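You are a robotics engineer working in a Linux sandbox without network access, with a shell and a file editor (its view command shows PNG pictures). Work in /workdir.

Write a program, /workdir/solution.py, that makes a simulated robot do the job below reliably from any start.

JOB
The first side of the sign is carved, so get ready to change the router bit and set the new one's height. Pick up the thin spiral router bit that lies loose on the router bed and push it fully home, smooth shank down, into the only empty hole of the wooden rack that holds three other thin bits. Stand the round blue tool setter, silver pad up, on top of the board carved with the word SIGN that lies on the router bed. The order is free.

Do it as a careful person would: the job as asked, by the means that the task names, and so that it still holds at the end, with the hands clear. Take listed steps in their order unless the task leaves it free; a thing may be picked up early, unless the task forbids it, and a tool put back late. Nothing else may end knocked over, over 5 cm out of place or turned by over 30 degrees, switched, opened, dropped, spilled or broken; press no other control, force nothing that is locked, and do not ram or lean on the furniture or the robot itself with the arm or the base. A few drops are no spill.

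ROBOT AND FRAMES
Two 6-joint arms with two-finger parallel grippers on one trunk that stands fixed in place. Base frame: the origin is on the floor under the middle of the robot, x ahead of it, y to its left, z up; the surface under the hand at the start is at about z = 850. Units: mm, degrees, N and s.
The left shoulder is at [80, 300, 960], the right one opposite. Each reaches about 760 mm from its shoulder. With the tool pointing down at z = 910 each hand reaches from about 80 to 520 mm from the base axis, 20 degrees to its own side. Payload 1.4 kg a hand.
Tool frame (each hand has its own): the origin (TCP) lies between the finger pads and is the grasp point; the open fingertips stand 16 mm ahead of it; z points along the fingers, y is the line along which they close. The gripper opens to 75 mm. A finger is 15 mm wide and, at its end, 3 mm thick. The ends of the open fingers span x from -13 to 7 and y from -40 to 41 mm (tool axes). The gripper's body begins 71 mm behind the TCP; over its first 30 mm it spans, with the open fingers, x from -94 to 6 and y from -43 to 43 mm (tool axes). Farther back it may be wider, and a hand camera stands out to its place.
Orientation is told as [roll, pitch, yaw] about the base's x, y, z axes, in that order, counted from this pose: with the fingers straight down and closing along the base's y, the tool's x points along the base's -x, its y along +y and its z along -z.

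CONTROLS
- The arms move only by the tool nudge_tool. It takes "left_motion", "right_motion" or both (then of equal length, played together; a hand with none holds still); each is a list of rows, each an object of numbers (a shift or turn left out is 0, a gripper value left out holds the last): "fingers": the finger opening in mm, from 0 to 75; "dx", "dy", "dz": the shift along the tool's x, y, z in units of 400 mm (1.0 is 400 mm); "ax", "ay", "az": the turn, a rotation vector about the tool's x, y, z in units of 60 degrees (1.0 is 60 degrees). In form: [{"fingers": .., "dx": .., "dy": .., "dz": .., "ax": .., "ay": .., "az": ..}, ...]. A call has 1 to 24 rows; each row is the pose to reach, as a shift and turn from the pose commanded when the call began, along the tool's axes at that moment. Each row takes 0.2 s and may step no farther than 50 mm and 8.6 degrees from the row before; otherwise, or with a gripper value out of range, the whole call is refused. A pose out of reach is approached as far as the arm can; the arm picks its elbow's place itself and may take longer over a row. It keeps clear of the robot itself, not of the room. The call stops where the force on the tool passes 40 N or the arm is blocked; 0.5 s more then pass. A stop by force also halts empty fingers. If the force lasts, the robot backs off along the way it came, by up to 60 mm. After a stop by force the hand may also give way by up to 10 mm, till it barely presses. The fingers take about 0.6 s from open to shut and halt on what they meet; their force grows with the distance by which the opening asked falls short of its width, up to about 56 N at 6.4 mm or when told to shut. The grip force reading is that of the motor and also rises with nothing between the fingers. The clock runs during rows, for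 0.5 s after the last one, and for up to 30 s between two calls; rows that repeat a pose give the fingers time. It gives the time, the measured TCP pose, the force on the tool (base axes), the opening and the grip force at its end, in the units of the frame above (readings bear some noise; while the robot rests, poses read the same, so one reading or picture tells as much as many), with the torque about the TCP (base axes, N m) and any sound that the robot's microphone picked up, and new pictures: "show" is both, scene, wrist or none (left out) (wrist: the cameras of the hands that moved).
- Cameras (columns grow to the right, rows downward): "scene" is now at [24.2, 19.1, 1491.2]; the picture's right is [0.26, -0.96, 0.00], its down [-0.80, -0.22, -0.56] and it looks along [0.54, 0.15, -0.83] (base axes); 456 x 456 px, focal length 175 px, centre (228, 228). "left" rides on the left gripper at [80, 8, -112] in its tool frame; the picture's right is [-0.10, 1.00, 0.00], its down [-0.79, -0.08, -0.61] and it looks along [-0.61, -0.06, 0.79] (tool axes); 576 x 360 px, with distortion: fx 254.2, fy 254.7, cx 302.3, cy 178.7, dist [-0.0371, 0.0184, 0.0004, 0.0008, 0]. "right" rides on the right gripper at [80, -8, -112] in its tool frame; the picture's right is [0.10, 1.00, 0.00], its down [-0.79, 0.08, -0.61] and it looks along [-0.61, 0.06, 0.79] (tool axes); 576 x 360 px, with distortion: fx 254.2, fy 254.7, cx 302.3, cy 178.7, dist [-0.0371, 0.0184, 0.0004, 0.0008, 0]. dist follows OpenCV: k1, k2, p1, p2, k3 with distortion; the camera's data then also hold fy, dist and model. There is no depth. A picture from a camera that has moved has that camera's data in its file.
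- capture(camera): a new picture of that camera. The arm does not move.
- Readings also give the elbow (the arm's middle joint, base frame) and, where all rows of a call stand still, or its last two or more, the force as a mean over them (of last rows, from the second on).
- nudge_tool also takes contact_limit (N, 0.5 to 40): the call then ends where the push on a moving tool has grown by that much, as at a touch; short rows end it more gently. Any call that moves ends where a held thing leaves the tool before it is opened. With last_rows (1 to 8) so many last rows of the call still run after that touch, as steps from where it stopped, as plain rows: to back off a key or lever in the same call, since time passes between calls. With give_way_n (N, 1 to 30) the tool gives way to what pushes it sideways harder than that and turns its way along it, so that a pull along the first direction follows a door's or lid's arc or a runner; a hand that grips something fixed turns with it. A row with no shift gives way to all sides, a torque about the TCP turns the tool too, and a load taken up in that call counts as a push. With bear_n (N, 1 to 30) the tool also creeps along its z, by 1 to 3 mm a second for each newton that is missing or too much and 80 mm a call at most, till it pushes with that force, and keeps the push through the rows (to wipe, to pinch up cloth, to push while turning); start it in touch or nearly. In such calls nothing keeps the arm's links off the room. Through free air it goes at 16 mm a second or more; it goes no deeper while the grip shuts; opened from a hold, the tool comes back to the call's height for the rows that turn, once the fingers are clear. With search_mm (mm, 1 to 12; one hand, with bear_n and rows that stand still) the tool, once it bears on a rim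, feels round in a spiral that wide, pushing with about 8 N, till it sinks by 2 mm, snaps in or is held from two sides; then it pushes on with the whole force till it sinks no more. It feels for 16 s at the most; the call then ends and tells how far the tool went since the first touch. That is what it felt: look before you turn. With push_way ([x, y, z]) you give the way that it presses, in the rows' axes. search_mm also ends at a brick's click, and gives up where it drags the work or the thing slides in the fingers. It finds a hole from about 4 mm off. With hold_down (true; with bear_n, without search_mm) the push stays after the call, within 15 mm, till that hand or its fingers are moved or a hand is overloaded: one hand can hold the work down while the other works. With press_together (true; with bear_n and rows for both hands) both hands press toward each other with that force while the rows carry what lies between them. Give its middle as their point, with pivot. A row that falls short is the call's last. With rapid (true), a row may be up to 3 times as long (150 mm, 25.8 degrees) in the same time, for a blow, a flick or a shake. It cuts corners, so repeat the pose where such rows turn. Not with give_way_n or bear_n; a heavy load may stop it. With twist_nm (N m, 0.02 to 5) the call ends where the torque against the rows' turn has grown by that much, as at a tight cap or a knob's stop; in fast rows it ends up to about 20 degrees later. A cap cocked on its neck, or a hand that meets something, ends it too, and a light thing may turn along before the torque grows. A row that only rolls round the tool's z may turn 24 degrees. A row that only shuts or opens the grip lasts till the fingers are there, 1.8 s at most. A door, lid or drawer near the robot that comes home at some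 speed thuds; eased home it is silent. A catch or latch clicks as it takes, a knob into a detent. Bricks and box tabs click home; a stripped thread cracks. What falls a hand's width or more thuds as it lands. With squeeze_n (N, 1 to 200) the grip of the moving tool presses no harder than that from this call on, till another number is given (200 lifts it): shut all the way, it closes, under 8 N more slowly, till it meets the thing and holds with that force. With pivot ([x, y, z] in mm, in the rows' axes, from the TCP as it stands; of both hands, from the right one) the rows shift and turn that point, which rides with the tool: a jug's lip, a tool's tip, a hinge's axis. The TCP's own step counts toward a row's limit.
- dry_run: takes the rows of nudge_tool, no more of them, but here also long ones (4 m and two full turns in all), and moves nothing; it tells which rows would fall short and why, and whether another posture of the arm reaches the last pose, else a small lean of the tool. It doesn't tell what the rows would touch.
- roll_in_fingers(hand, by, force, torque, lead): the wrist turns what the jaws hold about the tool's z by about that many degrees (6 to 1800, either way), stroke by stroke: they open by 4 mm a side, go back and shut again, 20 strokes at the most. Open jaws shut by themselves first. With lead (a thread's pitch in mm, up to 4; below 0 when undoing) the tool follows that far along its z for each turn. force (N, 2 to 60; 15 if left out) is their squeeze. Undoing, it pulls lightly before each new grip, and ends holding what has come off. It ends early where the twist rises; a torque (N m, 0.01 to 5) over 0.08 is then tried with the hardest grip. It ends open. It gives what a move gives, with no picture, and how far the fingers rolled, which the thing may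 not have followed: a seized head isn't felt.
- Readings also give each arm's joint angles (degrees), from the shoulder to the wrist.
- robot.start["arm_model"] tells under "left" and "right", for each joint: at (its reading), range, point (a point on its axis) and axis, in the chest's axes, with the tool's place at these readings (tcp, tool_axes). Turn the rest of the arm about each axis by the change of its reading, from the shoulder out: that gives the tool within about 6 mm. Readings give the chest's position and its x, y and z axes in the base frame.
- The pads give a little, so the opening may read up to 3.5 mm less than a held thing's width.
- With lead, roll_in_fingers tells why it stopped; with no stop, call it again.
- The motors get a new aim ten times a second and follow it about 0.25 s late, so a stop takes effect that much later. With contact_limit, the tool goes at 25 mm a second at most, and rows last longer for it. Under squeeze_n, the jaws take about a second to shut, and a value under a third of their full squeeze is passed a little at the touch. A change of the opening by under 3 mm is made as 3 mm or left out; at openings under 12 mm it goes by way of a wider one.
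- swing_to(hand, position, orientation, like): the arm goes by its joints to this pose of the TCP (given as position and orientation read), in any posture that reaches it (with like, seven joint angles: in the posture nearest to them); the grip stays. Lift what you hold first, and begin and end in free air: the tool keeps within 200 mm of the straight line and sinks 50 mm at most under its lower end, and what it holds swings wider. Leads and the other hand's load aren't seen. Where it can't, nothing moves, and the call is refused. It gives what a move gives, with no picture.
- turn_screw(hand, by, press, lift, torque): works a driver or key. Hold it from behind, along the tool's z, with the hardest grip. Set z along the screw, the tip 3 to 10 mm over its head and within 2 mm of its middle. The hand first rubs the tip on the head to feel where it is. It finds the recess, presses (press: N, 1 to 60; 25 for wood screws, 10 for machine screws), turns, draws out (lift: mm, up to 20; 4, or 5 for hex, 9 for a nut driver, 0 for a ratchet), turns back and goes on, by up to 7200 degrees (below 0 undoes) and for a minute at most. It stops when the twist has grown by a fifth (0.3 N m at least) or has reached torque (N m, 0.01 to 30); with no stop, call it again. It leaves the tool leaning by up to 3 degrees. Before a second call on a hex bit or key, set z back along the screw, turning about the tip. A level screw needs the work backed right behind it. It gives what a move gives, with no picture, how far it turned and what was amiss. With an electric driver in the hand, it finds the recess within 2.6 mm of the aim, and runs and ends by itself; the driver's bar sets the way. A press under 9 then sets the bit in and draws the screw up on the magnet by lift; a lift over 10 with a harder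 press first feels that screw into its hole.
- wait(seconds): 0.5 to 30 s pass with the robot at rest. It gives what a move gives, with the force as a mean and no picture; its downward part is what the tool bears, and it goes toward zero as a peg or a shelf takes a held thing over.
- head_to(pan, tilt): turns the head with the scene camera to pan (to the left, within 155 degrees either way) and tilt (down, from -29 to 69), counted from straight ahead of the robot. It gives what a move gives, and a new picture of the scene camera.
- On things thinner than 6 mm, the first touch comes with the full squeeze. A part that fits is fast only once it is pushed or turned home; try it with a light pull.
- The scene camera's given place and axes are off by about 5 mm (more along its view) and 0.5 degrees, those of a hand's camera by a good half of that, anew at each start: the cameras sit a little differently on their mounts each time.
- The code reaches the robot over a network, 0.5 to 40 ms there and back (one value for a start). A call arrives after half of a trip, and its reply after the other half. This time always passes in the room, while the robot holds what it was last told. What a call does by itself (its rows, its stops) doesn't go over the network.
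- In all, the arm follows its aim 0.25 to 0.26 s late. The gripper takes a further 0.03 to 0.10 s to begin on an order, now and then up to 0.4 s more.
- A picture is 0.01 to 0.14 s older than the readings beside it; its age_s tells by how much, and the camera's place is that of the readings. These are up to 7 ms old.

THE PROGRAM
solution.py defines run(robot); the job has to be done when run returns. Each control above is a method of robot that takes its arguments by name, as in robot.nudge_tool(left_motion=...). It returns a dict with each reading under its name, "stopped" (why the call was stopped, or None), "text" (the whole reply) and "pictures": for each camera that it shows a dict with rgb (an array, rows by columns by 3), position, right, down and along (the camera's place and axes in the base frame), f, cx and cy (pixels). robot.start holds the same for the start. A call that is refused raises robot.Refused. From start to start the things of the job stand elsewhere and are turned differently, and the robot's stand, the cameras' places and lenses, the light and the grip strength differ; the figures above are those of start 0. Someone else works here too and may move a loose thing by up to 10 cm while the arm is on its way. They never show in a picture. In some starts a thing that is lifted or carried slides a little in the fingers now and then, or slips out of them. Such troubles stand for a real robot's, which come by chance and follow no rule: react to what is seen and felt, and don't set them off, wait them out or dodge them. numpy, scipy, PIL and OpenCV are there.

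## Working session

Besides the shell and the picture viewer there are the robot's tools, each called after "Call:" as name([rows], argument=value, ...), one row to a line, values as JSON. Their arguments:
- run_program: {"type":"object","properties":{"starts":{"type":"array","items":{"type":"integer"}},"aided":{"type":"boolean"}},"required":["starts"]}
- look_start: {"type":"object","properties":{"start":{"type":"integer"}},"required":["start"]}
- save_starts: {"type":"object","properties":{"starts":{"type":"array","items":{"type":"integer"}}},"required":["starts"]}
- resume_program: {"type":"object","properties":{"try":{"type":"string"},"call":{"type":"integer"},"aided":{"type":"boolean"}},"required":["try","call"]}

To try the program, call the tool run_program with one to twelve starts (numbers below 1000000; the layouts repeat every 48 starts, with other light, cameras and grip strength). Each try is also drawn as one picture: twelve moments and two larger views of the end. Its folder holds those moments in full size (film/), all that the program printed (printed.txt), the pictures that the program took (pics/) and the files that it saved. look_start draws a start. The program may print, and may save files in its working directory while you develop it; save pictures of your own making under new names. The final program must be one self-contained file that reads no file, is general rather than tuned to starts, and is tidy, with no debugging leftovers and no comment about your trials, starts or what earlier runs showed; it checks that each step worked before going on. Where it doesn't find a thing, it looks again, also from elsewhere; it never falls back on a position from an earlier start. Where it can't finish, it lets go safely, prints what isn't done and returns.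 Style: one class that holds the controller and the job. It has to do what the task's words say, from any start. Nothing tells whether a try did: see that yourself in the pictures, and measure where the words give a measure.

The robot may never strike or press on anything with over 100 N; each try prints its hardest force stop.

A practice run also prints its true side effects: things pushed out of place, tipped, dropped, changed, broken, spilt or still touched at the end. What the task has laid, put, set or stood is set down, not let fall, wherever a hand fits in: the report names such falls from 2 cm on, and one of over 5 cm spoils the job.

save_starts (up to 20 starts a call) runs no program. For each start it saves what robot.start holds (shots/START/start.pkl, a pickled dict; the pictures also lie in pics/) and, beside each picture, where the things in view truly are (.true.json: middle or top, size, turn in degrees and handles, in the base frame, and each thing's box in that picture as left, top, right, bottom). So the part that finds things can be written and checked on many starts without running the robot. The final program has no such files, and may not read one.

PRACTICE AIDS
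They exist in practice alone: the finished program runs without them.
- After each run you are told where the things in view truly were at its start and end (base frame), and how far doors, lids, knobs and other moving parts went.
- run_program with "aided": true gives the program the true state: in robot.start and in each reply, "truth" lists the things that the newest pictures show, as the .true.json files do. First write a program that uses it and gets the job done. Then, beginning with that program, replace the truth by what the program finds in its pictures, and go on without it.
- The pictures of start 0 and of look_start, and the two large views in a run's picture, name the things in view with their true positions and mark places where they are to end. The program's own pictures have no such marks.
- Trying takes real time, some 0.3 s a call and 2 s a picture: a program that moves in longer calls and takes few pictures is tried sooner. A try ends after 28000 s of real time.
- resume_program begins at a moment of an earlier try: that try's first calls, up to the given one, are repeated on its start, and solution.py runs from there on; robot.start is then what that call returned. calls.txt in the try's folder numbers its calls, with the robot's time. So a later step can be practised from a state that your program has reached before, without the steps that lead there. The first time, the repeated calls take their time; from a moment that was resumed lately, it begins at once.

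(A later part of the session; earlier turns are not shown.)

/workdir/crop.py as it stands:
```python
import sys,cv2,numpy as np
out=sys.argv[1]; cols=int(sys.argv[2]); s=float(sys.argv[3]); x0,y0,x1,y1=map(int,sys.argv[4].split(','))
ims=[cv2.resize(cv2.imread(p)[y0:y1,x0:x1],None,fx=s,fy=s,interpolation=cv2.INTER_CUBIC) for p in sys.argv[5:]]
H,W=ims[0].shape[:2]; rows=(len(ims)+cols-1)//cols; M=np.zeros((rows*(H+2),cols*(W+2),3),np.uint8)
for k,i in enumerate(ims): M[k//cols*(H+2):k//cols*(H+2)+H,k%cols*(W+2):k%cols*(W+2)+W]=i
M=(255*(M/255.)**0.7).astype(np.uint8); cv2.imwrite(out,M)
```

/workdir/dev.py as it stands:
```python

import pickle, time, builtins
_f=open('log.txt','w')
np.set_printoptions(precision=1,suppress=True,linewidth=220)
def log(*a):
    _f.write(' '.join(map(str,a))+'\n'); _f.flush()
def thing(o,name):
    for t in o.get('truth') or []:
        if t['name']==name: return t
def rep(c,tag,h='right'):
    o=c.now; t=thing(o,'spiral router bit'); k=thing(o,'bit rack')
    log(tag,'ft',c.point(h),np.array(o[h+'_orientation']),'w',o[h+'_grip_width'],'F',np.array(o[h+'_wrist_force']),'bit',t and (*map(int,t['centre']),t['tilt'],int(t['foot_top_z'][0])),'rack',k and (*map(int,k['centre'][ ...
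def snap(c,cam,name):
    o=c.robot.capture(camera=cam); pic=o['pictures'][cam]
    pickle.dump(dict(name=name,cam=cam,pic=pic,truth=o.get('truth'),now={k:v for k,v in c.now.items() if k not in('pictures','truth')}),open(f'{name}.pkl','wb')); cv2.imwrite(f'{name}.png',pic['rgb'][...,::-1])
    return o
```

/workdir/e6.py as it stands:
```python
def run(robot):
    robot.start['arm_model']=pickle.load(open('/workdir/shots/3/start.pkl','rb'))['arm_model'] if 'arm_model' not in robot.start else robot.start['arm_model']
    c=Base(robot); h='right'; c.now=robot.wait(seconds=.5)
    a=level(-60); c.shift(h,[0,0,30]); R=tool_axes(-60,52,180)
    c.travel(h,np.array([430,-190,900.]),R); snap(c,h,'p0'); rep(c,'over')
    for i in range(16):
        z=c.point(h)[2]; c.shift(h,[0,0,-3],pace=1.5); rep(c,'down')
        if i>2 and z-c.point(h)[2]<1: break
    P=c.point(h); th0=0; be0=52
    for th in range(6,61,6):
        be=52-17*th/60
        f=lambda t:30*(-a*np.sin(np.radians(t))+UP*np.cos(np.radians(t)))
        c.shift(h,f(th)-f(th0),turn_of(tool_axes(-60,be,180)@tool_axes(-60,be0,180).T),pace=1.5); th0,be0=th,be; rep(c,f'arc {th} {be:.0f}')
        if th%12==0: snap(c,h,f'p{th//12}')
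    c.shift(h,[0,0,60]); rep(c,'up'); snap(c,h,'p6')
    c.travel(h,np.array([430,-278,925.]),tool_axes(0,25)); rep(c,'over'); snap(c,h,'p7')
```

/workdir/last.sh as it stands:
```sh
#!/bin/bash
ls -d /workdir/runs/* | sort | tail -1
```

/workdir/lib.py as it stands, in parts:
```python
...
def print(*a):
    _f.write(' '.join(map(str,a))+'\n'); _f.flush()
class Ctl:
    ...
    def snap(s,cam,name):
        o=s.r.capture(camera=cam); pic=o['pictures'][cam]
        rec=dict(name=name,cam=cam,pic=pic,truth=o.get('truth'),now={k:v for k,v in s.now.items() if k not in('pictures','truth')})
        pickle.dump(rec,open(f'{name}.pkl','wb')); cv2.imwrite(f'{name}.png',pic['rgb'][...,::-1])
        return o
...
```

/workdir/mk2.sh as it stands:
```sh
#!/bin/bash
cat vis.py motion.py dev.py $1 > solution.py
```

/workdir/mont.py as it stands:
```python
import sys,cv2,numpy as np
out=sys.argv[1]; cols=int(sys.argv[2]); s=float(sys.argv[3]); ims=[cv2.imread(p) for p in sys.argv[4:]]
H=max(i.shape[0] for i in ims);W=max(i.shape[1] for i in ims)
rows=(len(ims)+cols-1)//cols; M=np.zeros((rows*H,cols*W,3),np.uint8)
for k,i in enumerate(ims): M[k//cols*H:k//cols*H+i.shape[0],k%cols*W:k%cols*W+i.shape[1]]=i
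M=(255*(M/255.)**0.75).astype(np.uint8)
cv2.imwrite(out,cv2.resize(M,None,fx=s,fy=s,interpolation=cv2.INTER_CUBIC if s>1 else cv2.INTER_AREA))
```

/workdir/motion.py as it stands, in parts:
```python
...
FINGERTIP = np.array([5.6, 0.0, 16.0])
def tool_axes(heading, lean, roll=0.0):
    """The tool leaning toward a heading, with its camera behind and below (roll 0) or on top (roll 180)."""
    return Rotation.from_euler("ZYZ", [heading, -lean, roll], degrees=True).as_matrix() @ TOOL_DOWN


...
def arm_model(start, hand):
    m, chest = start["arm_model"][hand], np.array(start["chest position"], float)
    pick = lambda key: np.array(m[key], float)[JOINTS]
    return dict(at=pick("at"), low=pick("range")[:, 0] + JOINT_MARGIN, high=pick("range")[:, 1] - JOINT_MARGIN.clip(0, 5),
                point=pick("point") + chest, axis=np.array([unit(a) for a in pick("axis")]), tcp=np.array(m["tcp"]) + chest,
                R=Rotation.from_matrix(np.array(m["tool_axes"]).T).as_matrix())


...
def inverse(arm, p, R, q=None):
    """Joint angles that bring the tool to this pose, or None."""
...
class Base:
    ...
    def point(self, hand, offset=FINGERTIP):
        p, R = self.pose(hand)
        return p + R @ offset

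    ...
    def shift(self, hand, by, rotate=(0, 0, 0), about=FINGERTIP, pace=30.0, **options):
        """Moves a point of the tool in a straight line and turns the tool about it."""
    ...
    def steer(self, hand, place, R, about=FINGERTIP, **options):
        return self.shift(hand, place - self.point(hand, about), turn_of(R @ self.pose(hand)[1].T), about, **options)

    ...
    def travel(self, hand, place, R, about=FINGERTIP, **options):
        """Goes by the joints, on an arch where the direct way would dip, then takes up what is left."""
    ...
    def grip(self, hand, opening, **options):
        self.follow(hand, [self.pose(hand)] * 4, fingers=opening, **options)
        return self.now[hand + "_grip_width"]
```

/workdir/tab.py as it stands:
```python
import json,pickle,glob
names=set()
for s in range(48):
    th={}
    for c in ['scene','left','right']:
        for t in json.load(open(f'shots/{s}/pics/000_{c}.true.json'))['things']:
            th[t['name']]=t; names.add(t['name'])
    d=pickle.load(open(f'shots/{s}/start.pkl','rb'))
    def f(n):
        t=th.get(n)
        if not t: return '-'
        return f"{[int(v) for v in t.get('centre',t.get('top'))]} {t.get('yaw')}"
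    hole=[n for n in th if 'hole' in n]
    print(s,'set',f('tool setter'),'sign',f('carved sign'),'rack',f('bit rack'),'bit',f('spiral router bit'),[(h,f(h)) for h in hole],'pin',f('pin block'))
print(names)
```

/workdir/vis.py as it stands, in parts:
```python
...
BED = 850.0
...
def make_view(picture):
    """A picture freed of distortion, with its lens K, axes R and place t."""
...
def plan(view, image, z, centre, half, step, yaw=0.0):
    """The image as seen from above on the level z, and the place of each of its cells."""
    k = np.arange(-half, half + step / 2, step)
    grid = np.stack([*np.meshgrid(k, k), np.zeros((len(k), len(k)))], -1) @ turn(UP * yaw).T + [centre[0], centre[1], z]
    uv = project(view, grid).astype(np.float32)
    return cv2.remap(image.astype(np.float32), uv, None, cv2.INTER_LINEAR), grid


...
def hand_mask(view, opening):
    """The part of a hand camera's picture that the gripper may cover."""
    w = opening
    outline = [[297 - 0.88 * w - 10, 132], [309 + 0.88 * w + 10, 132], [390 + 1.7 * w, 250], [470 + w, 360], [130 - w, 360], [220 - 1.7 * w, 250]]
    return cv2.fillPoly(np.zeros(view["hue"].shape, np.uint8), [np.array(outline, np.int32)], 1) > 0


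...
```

View /workdir/v/a.png

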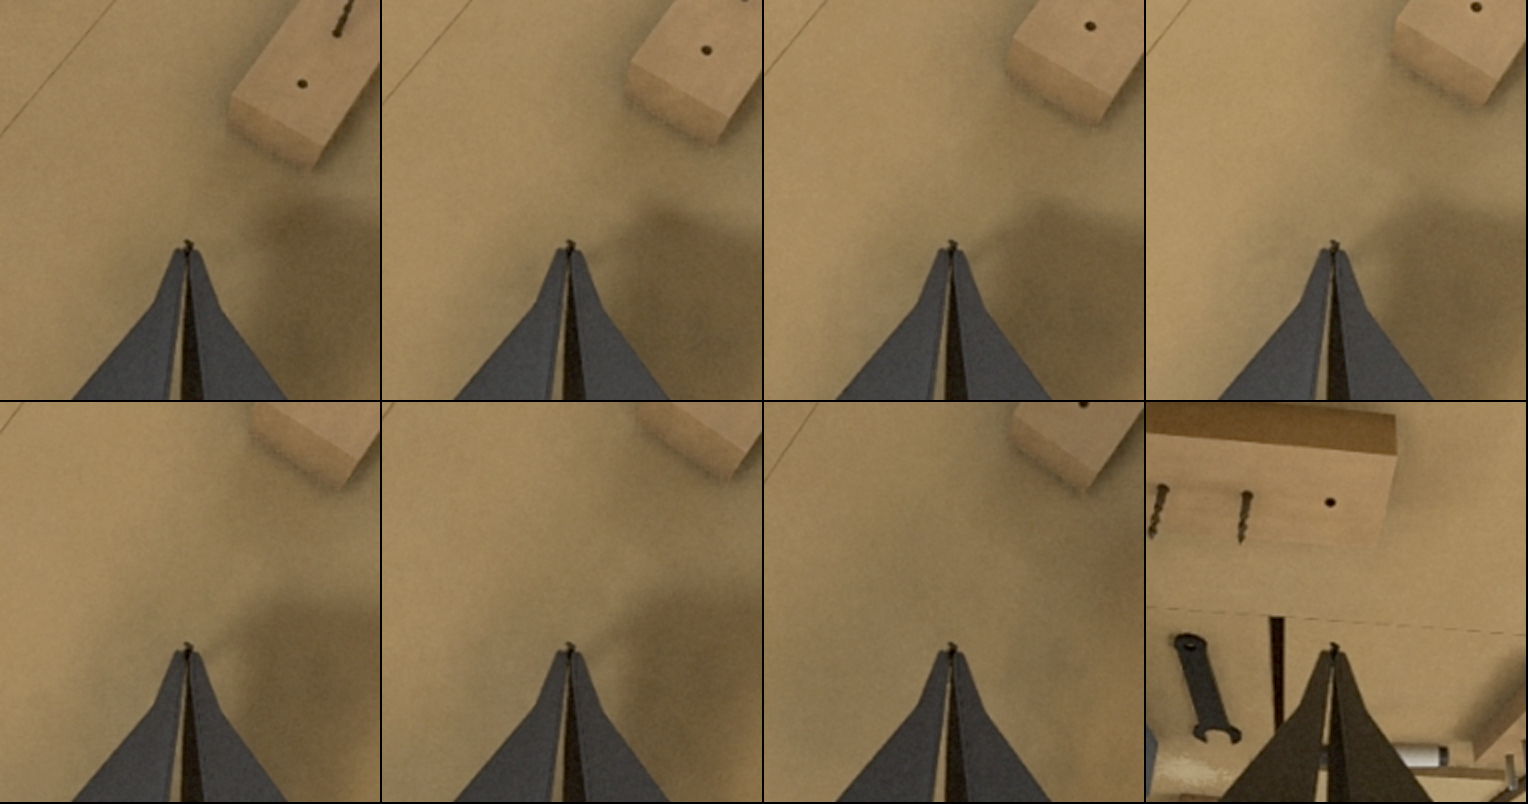

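```bash
cd /workdir && cat vis.py motion.py > core.py && cat > t6.py <<'E'
from core import *
import pickle
s=pickle.load(open('shots/3/start.pkl','rb')); A=arm_model(s,'right')
for x in (200,230,280,330,400,430):
  for y in (-100,-200,-300):
    print(x,y,[b for b in range(-30,55,5) if inverse(A,np.array([x,y,858.])-tool_axes(0,b)@FINGERTIP,tool_axes(0,b)) is not None][::1].__repr__()[:0], (lambda L:(min(L),max(L)) if L else None)([b for b in range(-30,55,5) if inverse(A,np.array([x,y,858.])-tool_axes(0,b)@FINGERTIP,tool_axes(0,b)) is not None]),end=' | ')
  print()
for x in (430,480,530,580,630,680):
  for y in (-228,-328):
    print(x,y,[(lambda L:(min(L),max(L)) if L else None)([b for b in range(-30,55,2) if inverse(A,np.array([x,y,z])-tool_axes(0,b)@FINGERTIP,tool_axes(0,b)) is not None]) for z in (853.,900.,940.)],end=' | ')
  print()
E
python t6.py; python tab.py | awk 'NR<=50' | cut -c1-150 | head -12; python mont.py v/a.png 2 1.4 runs/012_start{1,7}/survey.png shots/0/pics/000_right.png shots/5/pics/000_right.png
```

```text
200 -100  (-30, 50) | 200 -200  (-30, 50) | 200 -300  (-30, 40) | 
230 -100  (-30, 50) | 230 -200  (-30, 50) | 230 -300  (-30, 45) | 
280 -100  (-30, 50) | 280 -200  (-30, 50) | 280 -300  (-30, 45) | 
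330 -100  (-20, 50) | 330 -200  (-25, 50) | 330 -300  (-25, 50) | 
400 -100  (-10, 50) | 400 -200  (-15, 50) | 400 -300  (-15, 50) | 
430 -100  (-5, 50) | 430 -200  (-10, 50) | 430 -300  (-10, 50) | 
430 -228 [(-12, 54), (-6, 54), (0, 54)] | 430 -328 [(-14, 54), (-8, 54), (-2, 54)] | 
480 -228 [(-4, 54), (0, 54), (6, 54)] | 480 -328 [(-6, 54), (0, 54), (4, 54)] | 
530 -228 [(4, 54), (8, 54), (14, 54)] | 530 -328 [(4, 54), (8, 54), (12, 54)] | 
580 -228 [(14, 54), (18, 54), (22, 54)] | 580 -328 [(14, 54), (18, 54), (22, 54)] | 
630 -228 [(26, 54), (28, 54), (32, 54)] | 630 -328 [(24, 54), (28, 54), (32, 54)] | 
680 -228 [(36, 54), (40, 54), (42, 54)] | 680 -328 [(36, 54), (38, 54), (42, 54)] | 
0 set [623, 185, 858] 68.0 sign [537, 498, 856] -120.0 rack [530, -270, 860] 180.0 bit - [('front bit rack hole', '[530, -228, 854] 180.0')] pin [705,
1 set [554, 141, 858] -54.0 sign [478, 378, 856] -54.0 rack [480, -370, 860] 180.0 bit - [('front bit rack hole', '[480, -328, 854] 180.0')] pin [655,
2 set [465, 67, 858] 118.0 sign [412, 303, 856] 110.0 rack [480, -320, 860] 180.0 bit [469, -180, 852] 90.0 [('front bit rack hole', '[480, -278, 854]
3 set [409, 127, 858] 33.0 sign [485, 397, 856] 77.0 rack [430, -320, 860] 180.0 bit [419, -180, 852] 90.0 [('front bit rack hole', '[430, -278, 854] 
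4 set [487, 70, 858] -86.0 sign [414, 439, 856] 66.0 rack [480, -320, 860] 180.0 bit [469, -180, 852] 90.0 [('front bit rack hole', '[480, -278, 854] 
5 set [585, 99, 858] 4.0 sign [622, 383, 856] 147.0 rack [580, -320, 860] 180.0 bit - [('front bit rack hole', '[580, -278, 854] 180.0')] pin [755, -1
6 set [528, 107, 858] -98.0 sign [463, 277, 856] 170.0 rack [480, -320, 860] 180.0 bit - [('front bit rack hole', '[480, -278, 854] 180.0')] pin -
7 set [363, 170, 858] -18.0 sign [372, 495, 856] 91.0 rack [430, -270, 860] 180.0 bit [419, -130, 852] 90.0 [('front bit rack hole', '[430, -228, 854]
8 set [443, 172, 858] -143.0 sign [556, 372, 856] -10.0 rack [530, -270, 860] 180.0 bit [519, -130, 852] 90.0 [('front bit rack hole', '[530, -228, 85
9 set [392, 103, 858] 10.0 sign [486, 447, 856] 140.0 rack [480, -320, 860] 180.0 bit [469, -180, 852] 90.0 [('front bit rack hole', '[480, -278, 854]
10 set [347, 77, 858] 142.0 sign [452, 405, 856] -118.0 rack [480, -320, 860] 180.0 bit [469, -180, 852] 90.0 [('front bit rack hole', '[480, -278, 85
11 set [565, 108, 858] -66.0 sign [431, 295, 856] 28.0 rack [480, -320, 860] 180.0 bit [469, -180, 852] 90.0 [('front bit rack hole', '[480, -278, 854
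```

View /workdir/v/a.png

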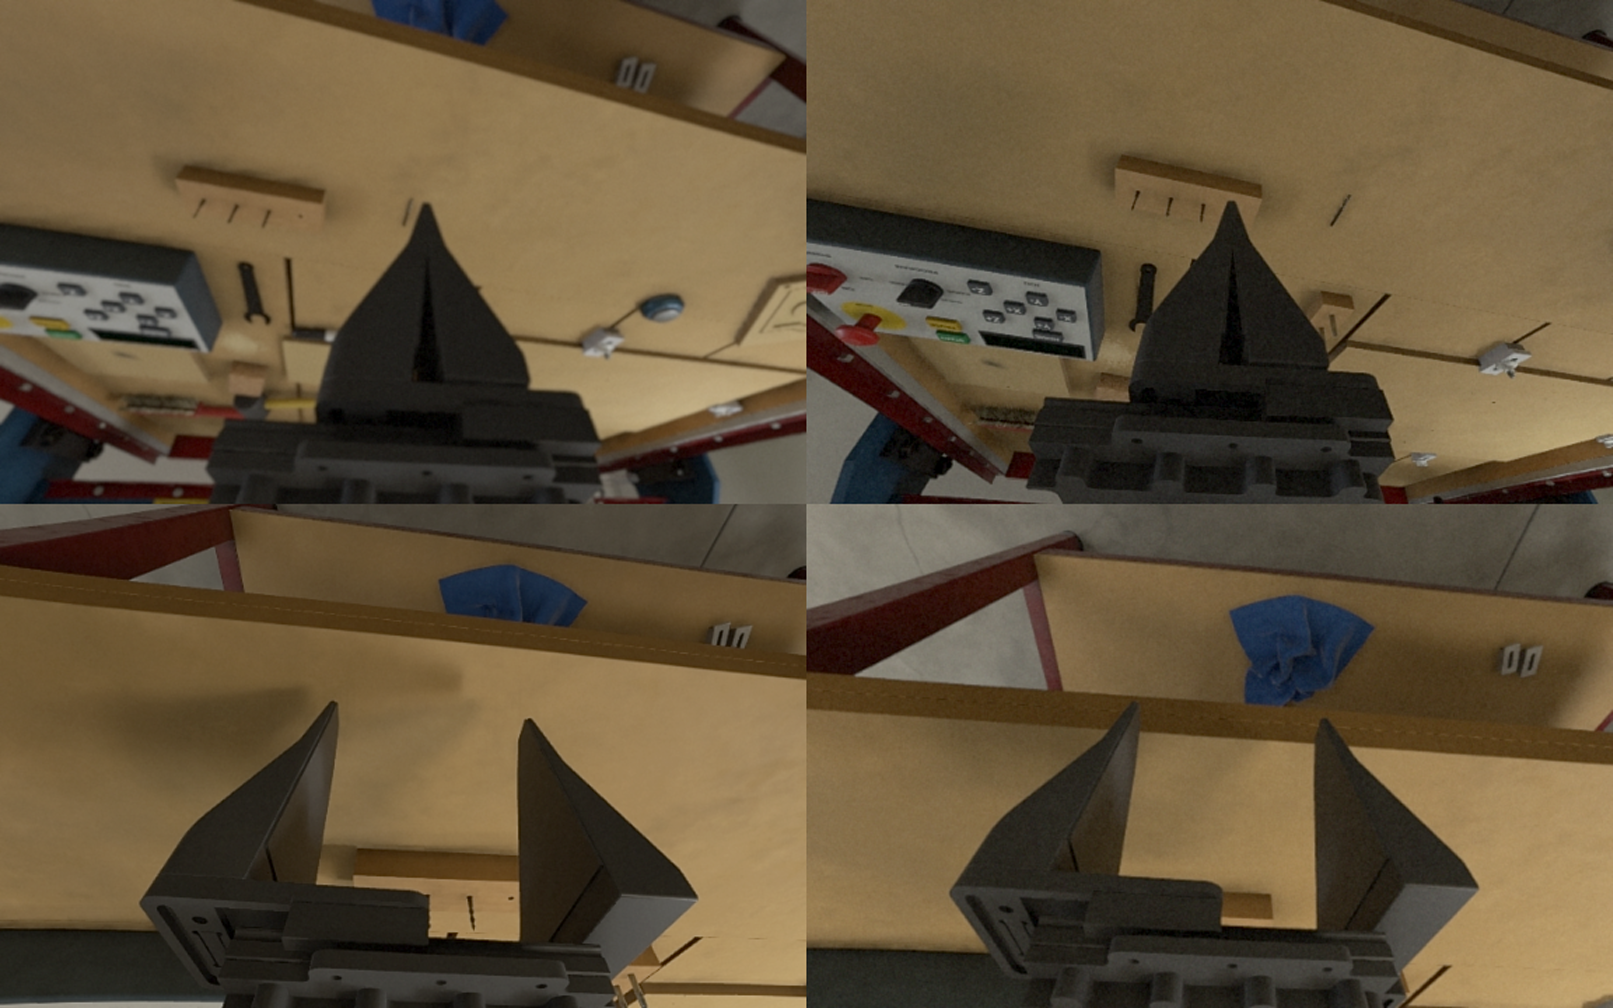

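```bash
cd /workdir && cat > e7.py <<'E'
def run(robot):
    if 'arm_model' not in robot.start: robot.start['arm_model']=pickle.load(open('/workdir/shots/3/start.pkl','rb'))['arm_model']
    c=Base(robot); h='right'; c.now=robot.wait(seconds=.5)
    c.shift(h,[0,0,40]); R=tool_axes(0,0)
    c.travel(h,np.array([300,-200,900.]),R); rep(c,'over'); snap(c,h,'p0')
    c.steer(h,np.array([195,-200,880.]),R); c.steer(h,np.array([195,-200,857.]),R,pace=5); c.steer(h,np.array([195,-200,857.]),R); rep(c,'before'); snap(c,h,'p1')
    for i in range(12):
        c.shift(h,[4,0,.3*(857-c.point(h)[2])],pace=2); rep(c,'push')
        if i in (4,8,11): snap(c,h,f'p2{i:02}')
    for i in range(5):
        c.shift(h,[0,0,.3*(857-c.point(h)[2])],[0,-5,0],pace=2); rep(c,'pitch')
    snap(c,h,'p3')
    c.shift(h,[-15,0,0],pace=3); rep(c,'back')
    c.shift(h,[0,0,70]); rep(c,'up'); snap(c,h,'p4')
    c.travel(h,np.array([430,-278,925.]),tool_axes(0,25)); rep(c,'over'); snap(c,h,'p5')
E
./mk2.sh e7.py; python -c "import solution"
```

```text
(no output)
```

Call:
resume_program(try="runs/008_start3", call=17, aided=true)

```text
start 3: the program ran to its end; ended at 52 s after 36 calls; force stops 0; side effects: bit is still touched; picture: runs/016_start3/film.png
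truly, at the start (base frame, mm): spiral router bit middle [419.0, -180.0, 852.0], turned 90.0 degrees; front bit rack hole top [430.0, -278.0, 854.0], turned 180.0 degrees; tool setter middle [409.0, 127.0, 858.0], turned 33.0 degrees; carved sign middle [485.0, 397.0, 856.0], turned 77.0 degrees; engraving router bit middle [430.0, -306.0, 873.0], turned 180.0 degrees; bit rack middle [430.0, -320.0, 860.0], turned 180.0 degrees; ball-nose router bit middle [430.0, -334.0, 873.0], turned 180.0 degrees; tool setter pad middle [409.0, 127.0, 868.0], slid to -0.0 (shut 0.0, open 3.0); forward jog key middle [570.0, -453.0, 903.0], slid to -0.0 (shut 0.0, open 3.0); collet spanner middle [623.0, -348.0, 852.0], turned 0.0 degrees; locating pin middle [560.0, -125.0, 876.0], turned -90.0 degrees; hold-down clamp middle [611.0, 171.0, 860.0], turned 91.0 degrees; locating pin middle [590.0, -125.0, 876.0], turned -90.0 degrees; down jog key middle [566.0, -508.0, 903.0], slid to -0.0 (shut 0.0, open 3.0); right jog key middle [595.0, -480.0, 903.0], slid to -0.0 (shut 0.0, open 3.0); back jog key middle [620.0, -453.0, 903.0], slid to -0.0 (shut 0.0, open 3.0)
truly, at the end (base frame, mm): spiral router bit middle [445.0, -276.0, 932.0], turned 86.0 degrees; front bit rack hole top [430.0, -278.0, 854.0], turned 180.0 degrees; tool setter middle [409.0, 127.0, 858.0], turned 33.0 degrees; carved sign middle [485.0, 397.0, 856.0], turned 77.0 degrees; engraving router bit middle [430.0, -306.0, 873.0], turned 180.0 degrees; ball-nose router bit middle [430.0, -334.0, 873.0], turned 180.0 degrees; bit rack middle [430.0, -320.0, 860.0], turned 180.0 degrees; fine router bit middle [430.0, -362.0, 873.0], turned 180.0 degrees; tool setter pad middle [409.0, 127.0, 868.0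], slid to -0.0 (shut 0.0, open 3.0); locating pin middle [560.0, -125.0, 876.0], turned -90.0 degrees; left jog key middle [595.0, -426.0, 903.0], slid to -0.0 (shut 0.0, open 3.0); forward jog key middle [570.0, -453.0, 903.0], slid to -0.0 (shut 0.0, open 3.0); collet spanner middle [623.0, -348.0, 852.0], turned 0.0 degrees; locating pin middle [590.0, -125.0, 876.0], turned -90.0 degrees; pin block middle [605.0, -125.0, 860.0], turned -90.0 degrees; wing nut middle [609.0, 171.0, 876.0], turned -90.0 degrees
truly, parts that move: tool setter pad slides from 0 (shut) to 3 (open) mm: -0 at the start, -0 to -0 on the way, -0 at the end; forward jog key slides from 0 (shut) to 3 (open) mm: -0 at the start, -0 to -0 on the way, -0 at the end; down jog key slides from 0 (shut) to 3 (open) mm: -0 at the start, -0 to -0 on the way, -0 at the end; right jog key slides from 0 (shut) to 3 (open) mm: -0 at the start, -0 to -0 on the way, -0 at the end; back jog key slides from 0 (shut) to 3 (open) mm: -0 at the start, -0 to -0 on the way, -0 at the end; left jog key slides from 0 (shut) to 3 (open) mm: -0 at the start, -0 to -0 on the way, -0 at the end
```

```bash
cd /workdir && L=$(./last.sh); cat $L/log.txt | cut -c1-200; python crop.py v/a.png 4 2 210,20,400,220 $L/p*.png
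```

```text
over ft [ 303.  -199.9  903.1] [ 0.1 -0.5 -0.2] w 1.4 F [3.  1.1 1. ] bit (313, -195, 896, 127, 883) rack (430, -320, 180) 
before ft [ 193.8 -200.2  856.1] [-0.1  0.3  0. ] w 1.4 F [0.4 0.7 2.9] bit (204, -194, 849, 128, 835) rack (430, -320, 180) 
push ft [ 193.8 -201.   854. ] [-0.4  0.8  0.2] w 1.4 F [-5.5 -2.  -0.7] bit (203, -195, 846, 129, 833) rack (430, -320, 180) 
push ft [ 196.8 -200.2  854.7] [-0.4  0.8  0.2] w 1.4 F [-3.  -0.1 -0.1] bit (206, -194, 847, 129, 834) rack (430, -320, 180) 
push ft [ 201.  -201.   855.3] [-0.4  0.8  0.1] w 1.4 F [-2.1 -0.7 -1.2] bit (211, -195, 848, 129, 834) rack (430, -320, 180) 
push ft [ 205.4 -200.2  855.8] [-0.3  0.7  0.1] w 1.4 F [-2.9 -0.1 -0.3] bit (215, -194, 848, 129, 835) rack (430, -320, 180) 
push ft [ 209.5 -200.8  856.4] [-0.3  0.7  0.2] w 1.4 F [-2.2 -0.7  0.1] bit (219, -194, 849, 128, 835) rack (430, -320, 180) 
push ft [ 213.3 -201.   856.2] [-0.4  0.8  0.2] w 1.4 F [-2.9 -1.3 -1.1] bit (223, -195, 849, 129, 835) rack (430, -320, 180) 
push ft [ 217.4 -200.3  856.8] [-0.3  0.7  0.2] w 1.4 F [-4.  -0.4 -0.2] bit (227, -194, 849, 129, 836) rack (430, -320, 180) 
push ft [ 221.3 -200.1  856.9] [-0.4  0.8  0.2] w 1.4 F [-2.9 -0.4 -0.2] bit (231, -194, 849, 129, 836) rack (430, -320, 180) 
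push ft [ 224.9 -199.8  857.1] [-0.4  0.8  0.2] w 1.4 F [-4.1 -0.5 -0.4] bit (235, -194, 850, 129, 836) rack (430, -320, 180) 
push ft [ 229.5 -200.1  857.9] [-0.3  0.6  0.2] w 1.4 F [-3.6 -0.2 -1.8] bit (239, -194, 850, 128, 837) rack (430, -320, 180) 
push ft [ 233.  -200.3  857.2] [-0.3  0.7  0.2] w 1.4 F [-3.8 -1.2 -1.2] bit (243, -195, 850, 129, 836) rack (430, -320, 180) 
push ft [ 238.  -199.9  857.7] [-0.3  0.6  0.1] w 1.4 F [-3.3 -0.6 -0.1] bit (248, -194, 850, 128, 837) rack (430, -320, 180) 
pitch ft [ 241.2 -199.8  857. ] [-0.2 -3.8  0.3] w 1.4 F [2.  0.5 0.1] bit (252, -194, 851, 124, 839) rack (430, -320, 180) 
pitch ft [ 241.3 -200.1  857.8] [-0.2 -9.   0.4] w 1.4 F [ 4.3  3.2 -0.2] bit (252, -194, 854, 119, 843) rack (430, -320, 180) 
pitch ft [ 240.1 -199.4  858. ] [ -0.4 -13.9   0.6] w 1.4 F [2.6 0.6 0.5] bit (251, -194, 856, 114, 846) rack (430, -320, 180) 
pitch ft [ 240.  -199.5  857.4] [ -0.4 -19.1   0.8] w 1.4 F [2.1 1.  1. ] bit (251, -193, 857, 109, 849) rack (430, -320, 180) 
pitch ft [ 240.4 -199.4  857.2] [ -0.5 -24.1   0.4] w 1.4 F [3.8 2.3 1.5] bit (251, -193, 859, 104, 852) rack (430, -320, 180) 
back ft [ 228.5 -198.3  858.7] [ -0.1 -24.6   0.3] w 1.4 F [ 2.2  0.6 -0.4] bit (239, -191, 860, 104, 854) rack (430, -320, 180) 
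up ft [ 222.6 -199.2  922.1] [ -0.8 -23.7   0.6] w 1.4 F [ 1.1 -1.7 -3.8] bit (232, -192, 923, 105, 916) rack (430, -320, 180) 
over ft [ 433.5 -277.8  928.2] [  0.  -25.8   0.1] w 1.4 F [-1.8  1.9  0.9] bit (445, -276, 932, 102, 926) rack (430, -320, 180) 
```

View /workdir/v/a.png

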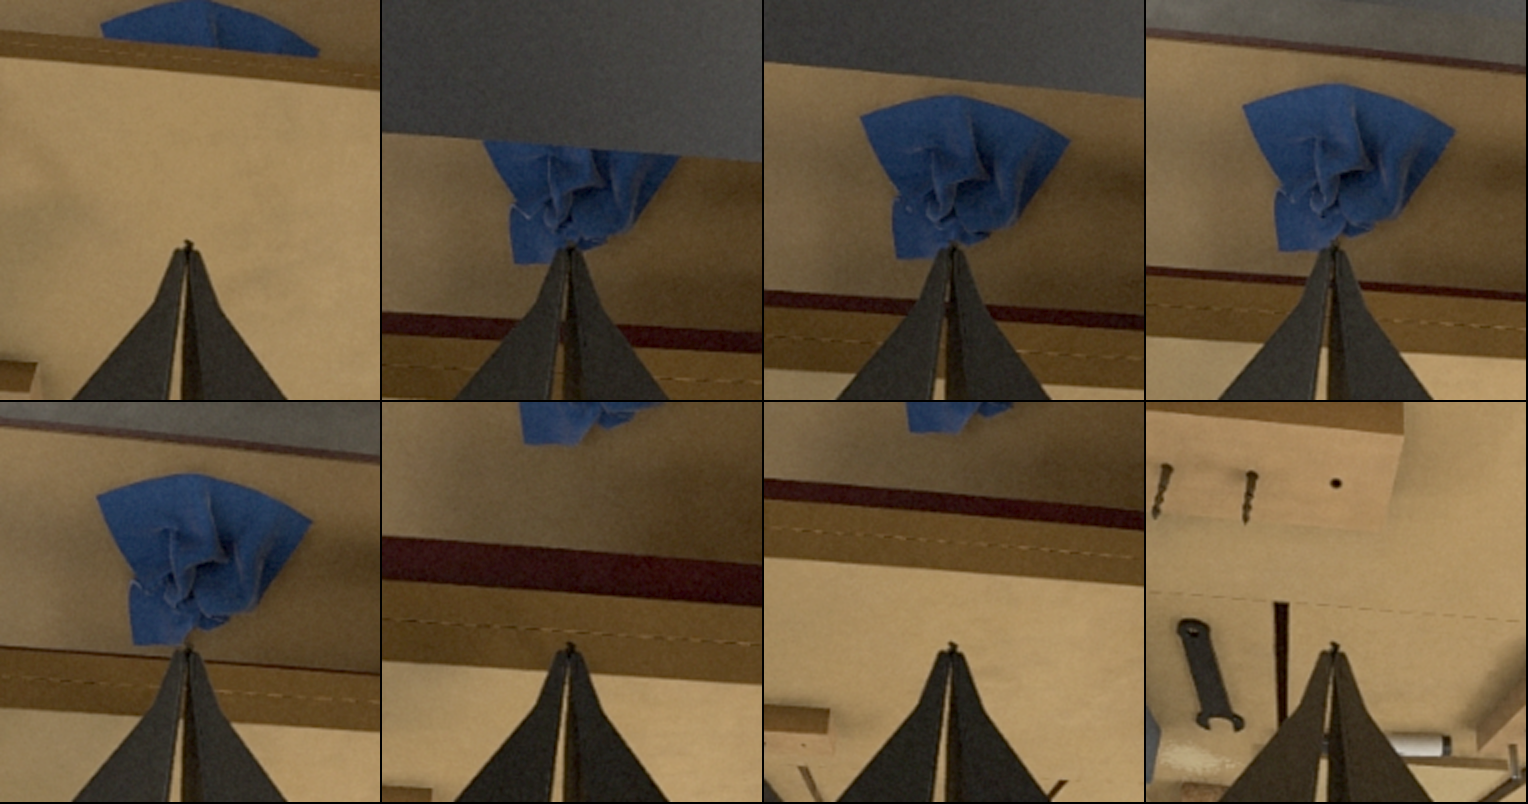

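```bash
cd /workdir && cat >> vis.py <<'E'


def find_front_edge(view, hidden, centre, half):
    """The bed's front edge, where its light top meets its darker face: a point of it and the heading across it."""
    light = np.log(view["rgb"][..., 0] + view["rgb"][..., 1] + 10)
    layers = np.dstack([light, view["wood"] & ~hidden])
    best = (0.0, None, None)
    for yaw in np.arange(-12, 12.1, 1.0):
        top, grid = plan(view, layers, BED, centre, half, 2.0, yaw)
        good = cv2.erode((top[..., 1] > 0.99).astype(np.uint8), np.ones((1, 7)))[:, 2:-2]
        step = np.clip(top[:, 4:, 0] - top[:, :-4, 0], -0.1, 0.3) * good
        score = step.sum(0) / np.maximum(good.sum(0), 0.4 * len(top))
        behind = np.minimum.accumulate(np.where(good.sum(0) > 10, score, 0)[::-1])[::-1]
        i = int(np.argmax(score))
        if score[i] > best[0]:
            best = (float(score[i]), grid[len(grid) // 2, i + 2], float(yaw))
    return best
E
cat vis.py motion.py > core.py; cat > t7.py <<'E'
from core import *
import pickle,glob
np.set_printoptions(precision=1,suppress=True)
for f in sorted(glob.glob('runs/016_start3/p*.pkl'))+sorted(glob.glob('runs/012*/survey.pkl')):
    r=pickle.load(open(f,'rb')); v=make_view(r['pic'])
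    rk=[t['centre'] for t in r['truth'] if t['name']=='bit rack']
    print(f,rk,find_front_edge(v,hand_mask(v,0),np.array([340,-200.]),140))
E
python t7.py
```

```text
runs/016_start3/p0.pkl [[430.0, -320.0, 860.0]] (0.2999996759195243, array([ 266., -200.,  850.]), 0.0)
runs/016_start3/p1.pkl [[430.0, -320.0, 860.0]] (0.2999998185692764, array([ 268. , -202.5,  850. ]), 2.0)
runs/016_start3/p204.pkl [[430.0, -320.0, 860.0]] (0.29999976105742404, array([ 266. , -201.3,  850. ]), 1.0)
runs/016_start3/p208.pkl [[430.0, -320.0, 860.0]] (0.2999997236290757, array([ 270. , -201.2,  850. ]), 1.0)
runs/016_start3/p211.pkl [[430.0, -320.0, 860.0]] (0.29999970052843894, array([ 268., -200.,  850.]), 0.0)
runs/016_start3/p3.pkl [[430.0, -320.0, 860.0]] (0.2999996609157986, array([ 262. , -202.7,  850. ]), 2.0)
runs/016_start3/p4.pkl [[430.0, -320.0, 860.0]] (0.29999958877022387, array([ 262. , -201.4,  850. ]), 1.0)
runs/016_start3/p5.pkl [[430.0, -320.0, 860.0]] (0.11287107467651367, array([ 392.8, -188.8,  850. ]), 12.0)
runs/012_start1/survey.pkl [[480.0, -370.0, 860.0]] (0.29999963698848603, array([ 302. , -200.7,  850. ]), 1.0)
runs/012_start17/survey.pkl [[580.0, -320.0, 860.0]] (0.29999968788840553, array([ 425.9, -195.5,  850. ]), 3.0)
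runs/012_start22/survey.pkl [[430.0, -370.0, 860.0]] (0.29999998211860657, array([ 268., -200.,  850.]), 0.0)
runs/012_start29/survey.pkl [[480.0, -270.0, 860.0]] (0.29999958877022387, array([ 312. , -200.5,  850. ]), 1.0)
runs/012_start34/survey.pkl [[630.0, -270.0, 860.0]] (0.2999998257483965, array([ 473.9, -195.3,  850. ]), 2.0)
runs/012_start35/survey.pkl [[530.0, -370.0, 860.0]] (0.29999958877022387, array([ 388. , -199.2,  850. ]), 1.0)
runs/012_start5/survey.pkl [[580.0, -320.0, 860.0]] (0.2999996838268933, array([ 424. , -198.5,  850. ]), 1.0)
runs/012_start7/survey.pkl [[430.0, -270.0, 860.0]] (0.3000000736169648, array([ 264., -200.,  850.]), 0.0)
```

```bash
cd /workdir && sed -i 's/195,-200/236,-200/g' e7.py && ./mk2.sh e7.py
```

```text
(no output)
```

Call:
resume_program(try="runs/008_start3", call=17, aided=true)

```text
start 3: the program ran to its end; ended at 52 s after 36 calls; force stops 0; side effects: bit is still touched; picture: runs/017_start3/film.png
truly, at the start (base frame, mm): spiral router bit middle [419.0, -180.0, 852.0], turned 90.0 degrees; front bit rack hole top [430.0, -278.0, 854.0], turned 180.0 degrees; tool setter middle [409.0, 127.0, 858.0], turned 33.0 degrees; carved sign middle [485.0, 397.0, 856.0], turned 77.0 degrees; engraving router bit middle [430.0, -306.0, 873.0], turned 180.0 degrees; bit rack middle [430.0, -320.0, 860.0], turned 180.0 degrees; ball-nose router bit middle [430.0, -334.0, 873.0], turned 180.0 degrees; tool setter pad middle [409.0, 127.0, 868.0], slid to -0.0 (shut 0.0, open 3.0); forward jog key middle [570.0, -453.0, 903.0], slid to -0.0 (shut 0.0, open 3.0); collet spanner middle [623.0, -348.0, 852.0], turned 0.0 degrees; locating pin middle [560.0, -125.0, 876.0], turned -90.0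 degrees; hold-down clamp middle [611.0, 171.0, 860.0], turned 91.0 degrees; locating pin middle [590.0, -125.0, 876.0], turned -90.0 degrees; down jog key middle [566.0, -508.0, 903.0], slid to -0.0 (shut 0.0, open 3.0); right jog key middle [595.0, -480.0, 903.0], slid to -0.0 (shut 0.0, open 3.0); back jog key middle [620.0, -453.0, 903.0], slid to -0.0 (shut 0.0, open 3.0)
truly, at the end (base frame, mm): spiral router bit middle [438.0, -277.0, 921.0], turned 72.0 degrees; front bit rack hole top [430.0, -278.0, 854.0], turned 180.0 degrees; tool setter middle [409.0, 127.0, 858.0], turned 33.0 degrees; carved sign middle [485.0, 397.0, 856.0], turned 77.0 degrees; engraving router bit middle [430.0, -306.0, 873.0], turned 180.0 degrees; ball-nose router bit middle [430.0, -334.0, 873.0], turned 180.0 degrees; bit rack middle [430.0, -320.0, 860.0], turned 180.0 degrees; fine router bit middle [430.0, -362.0, 873.0], turned 180.0 degrees; tool setter pad middle [409.0, 127.0, 868.0], slid to -0.0 (shut 0.0, open 3.0); locating pin middle [560.0, -125.0, 876.0], turned -90.0 degrees; left jog key middle [595.0, -426.0, 903.0], slid to -0.0 (shut 0.0, open 3.0); forward jog key middle [570.0, -453.0, 903.0], slid to -0.0 (shut 0.0, open 3.0); collet spanner middle [623.0, -348.0, 852.0], turned 0.0 degrees; locating pin middle [590.0, -125.0, 876.0], turned -90.0 degrees; pin block middle [605.0, -125.0, 860.0], turned -90.0 degrees; wing nut middle [609.0, 171.0, 876.0], turned -90.0 degrees
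truly, parts that move: tool setter pad slides from 0 (shut) to 3 (open) mm: -0 at the start, -0 to -0 on the way, -0 at the end; forward jog key slides from 0 (shut) to 3 (open) mm: -0 at the start, -0 to -0 on the way, -0 at the end; down jog key slides from 0 (shut) to 3 (open) mm: -0 at the start, -0 to -0 on the way, -0 at the end; right jog key slides from 0 (shut) to 3 (open) mm: -0 at the start, -0 to -0 on the way, -0 at the end; back jog key slides from 0 (shut) to 3 (open) mm: -0 at the start, -0 to -0 on the way, -0 at the end; left jog key slides from 0 (shut) to 3 (open) mm: -0 at the start, -0 to -0 on the way, -0 at the end
```

```bash
cd /workdir && L=$(./last.sh); cat $L/log.txt | cut -c1-200; python crop.py v/a.png 4 2 210,20,400,220 $L/p*.png
```

```text
over ft [ 301.5 -200.1  902.9] [ 0.1 -0.4 -0.2] w 1.4 F [ 0.5 -0.1 -0.2] bit (312, -195, 896, 127, 883) rack (430, -320, 180) 
before ft [ 235.1 -200.3  855.6] [-0.1  0.3  0. ] w 1.4 F [-2.  0.  2.] bit (246, -195, 848, 128, 835) rack (430, -320, 180) 
push ft [ 235.  -200.7  854.2] [-0.2  0.7  0.4] w 1.4 F [-4.7 -2.   0.5] bit (245, -195, 847, 128, 833) rack (430, -320, 180) 
push ft [ 238.7 -200.7  854.8] [-0.2  0.6  0.3] w 1.4 F [-2.6 -0.8 -1.4] bit (249, -195, 847, 128, 834) rack (430, -320, 180) 
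push ft [ 242.8 -200.8  855.2] [-0.2  0.6  0.3] w 1.4 F [-3.9 -0.4  0. ] bit (253, -195, 848, 128, 834) rack (430, -320, 180) 
push ft [ 244.6 -200.6  855.5] [-0.4  1.2  0.4] w 1.4 F [-3.5 -0.9 -1.2] bit (254, -195, 848, 129, 834) rack (430, -320, 180) 
push ft [ 245.1 -201.6  856.8] [-0.6  1.8  0.4] w 1.4 F [-4.6 -1.3 -1.7] bit (254, -196, 849, 130, 835) rack (430, -320, 180) 
push ft [ 245.6 -202.7  856.6] [-0.6  2.7  0.4] w 1.4 F [-6.8 -1.8 -1.3] bit (255, -197, 848, 131, 835) rack (430, -320, 180) 
push ft [ 245.9 -202.7  857. ] [-0.8  3.3  0.4] w 1.4 F [-5.3  0.  -0.8] bit (255, -197, 849, 131, 835) rack (430, -320, 180) 
push ft [ 246.4 -202.6  858.1] [-0.9  4.2  0.4] w 1.4 F [-6.4  0.  -0.3] bit (255, -197, 849, 133, 835) rack (430, -320, 180) 
push ft [ 246.9 -203.1  858.7] [-0.8  4.8  0.4] w 1.4 F [-5.7  0.  -1. ] bit (255, -197, 850, 134, 835) rack (430, -320, 180) 
push ft [ 247.6 -203.3  859. ] [-0.7  5.5  0.5] w 1.4 F [-6.8 -0.2  0.2] bit (256, -198, 850, 135, 835) rack (430, -320, 180) 
push ft [ 248.7 -203.3  859.9] [-0.8  6.2  0.5] w 1.4 F [-8.  -0.3  0.2] bit (256, -198, 850, 138, 835) rack (430, -320, 180) 
push ft [ 250.5 -203.3  860.3] [-0.8  6.9  0.4] w 1.4 F [-6.5 -0.5  0.2] bit (257, -198, 850, 142, 834) rack (430, -320, 180) 
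pitch ft [ 256.8 -203.4  856.6] [-0.3  1.6  0.5] w 1.4 F [1.2 1.1 1.2] bit (261, -198, 845, 155, 827) rack (430, -320, 180) 
pitch ft [ 255.2 -204.   854.8] [-0.4 -2.7  0.7] w 1.4 F [1.2 0.7 1.5] bit (260, -198, 845, 152, 827) rack (430, -320, 180) 
pitch ft [ 254.5 -204.2  853.2] [-0.7 -7.9  1.1] w 1.4 F [0.6 0.6 1.2] bit (259, -198, 844, 150, 827) rack (430, -320, 180) 
pitch ft [ 254.3 -204.2  852. ] [ -0.9 -12.9   1. ] w 1.4 F [-0.3  1.4  0.3] bit (259, -198, 844, 148, 827) rack (430, -320, 180) 
pitch ft [ 254.5 -204.5  851.1] [ -0.8 -17.6   1.5] w 1.3 F [0.3 0.9 0.5] bit (259, -198, 844, 148, 826) rack (430, -320, 180) 
back ft [ 253.1 -204.8  852.8] [ -1.5 -20.8   1.3] w 1.3 F [1.  1.1 0.7] bit (258, -199, 846, 145, 829) rack (430, -320, 180) 
up ft [ 260.4 -201.1  922.6] [ -0.9 -23.9   0.6] w 1.3 F [-0.2 -0.6 -3. ] bit (265, -195, 916, 144, 900) rack (430, -320, 180) 
over ft [ 432.1 -278.   925.4] [  0.1 -25.3  -0.2] w 1.3 F [-4.7  0.6 -1.4] bit (438, -276, 921, 141, 905) rack (430, -320, 180) 
```

View /workdir/v/a.png

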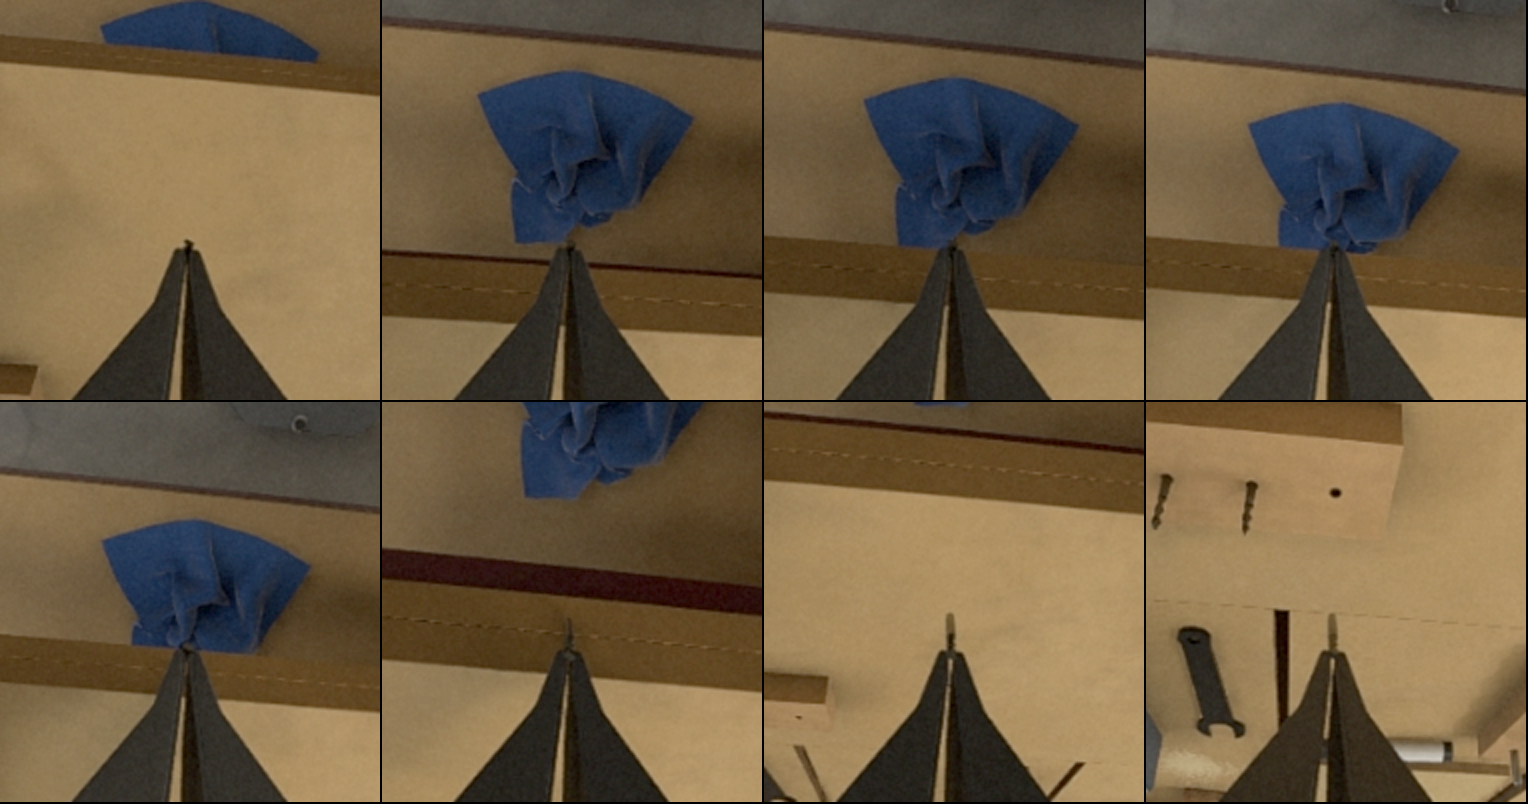

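```bash
cd /workdir && cat > e7.py <<'E'
def run(robot):
    if 'arm_model' not in robot.start: robot.start['arm_model']=pickle.load(open('/workdir/shots/3/start.pkl','rb'))['arm_model']
    c=Base(robot); h='right'; c.now=robot.wait(seconds=.5)
    c.shift(h,[0,0,40]); R=tool_axes(0,0)
    c.travel(h,np.array([300,-200,900.]),R); rep(c,'over')
    c.steer(h,np.array([236,-200,880.]),R); c.steer(h,np.array([236,-200,854.]),R,pace=5); c.steer(h,np.array([236,-200,854.]),R); rep(c,'before')
    c.grip(h,0,squeeze_n=15); rep(c,f"eased {c.now['right_finger_force']}")
    for i in range(13):
        c.shift(h,[4,0,.3*(855-c.point(h)[2])],pace=2); rep(c,'push')
        if i in (8,12): snap(c,h,f'p2{i:02}')
    for i in range(5):
        c.shift(h,[0,0,.3*(856-c.point(h)[2])],[0,-5,0],pace=2); rep(c,'pitch')
    snap(c,h,'p3')
    c.grip(h,0,squeeze_n=200); rep(c,f"firm {c.now['right_finger_force']}"); snap(c,h,'p31')
    c.shift(h,[-25,0,0],pace=3); rep(c,'back')
    c.shift(h,[0,0,70]); rep(c,'up'); snap(c,h,'p4')
    c.travel(h,np.array([430,-278,925.]),tool_axes(0,25)); rep(c,'over'); snap(c,h,'p5')
E
./mk2.sh e7.py; python -c "import solution"
```

```text
(no output)
```

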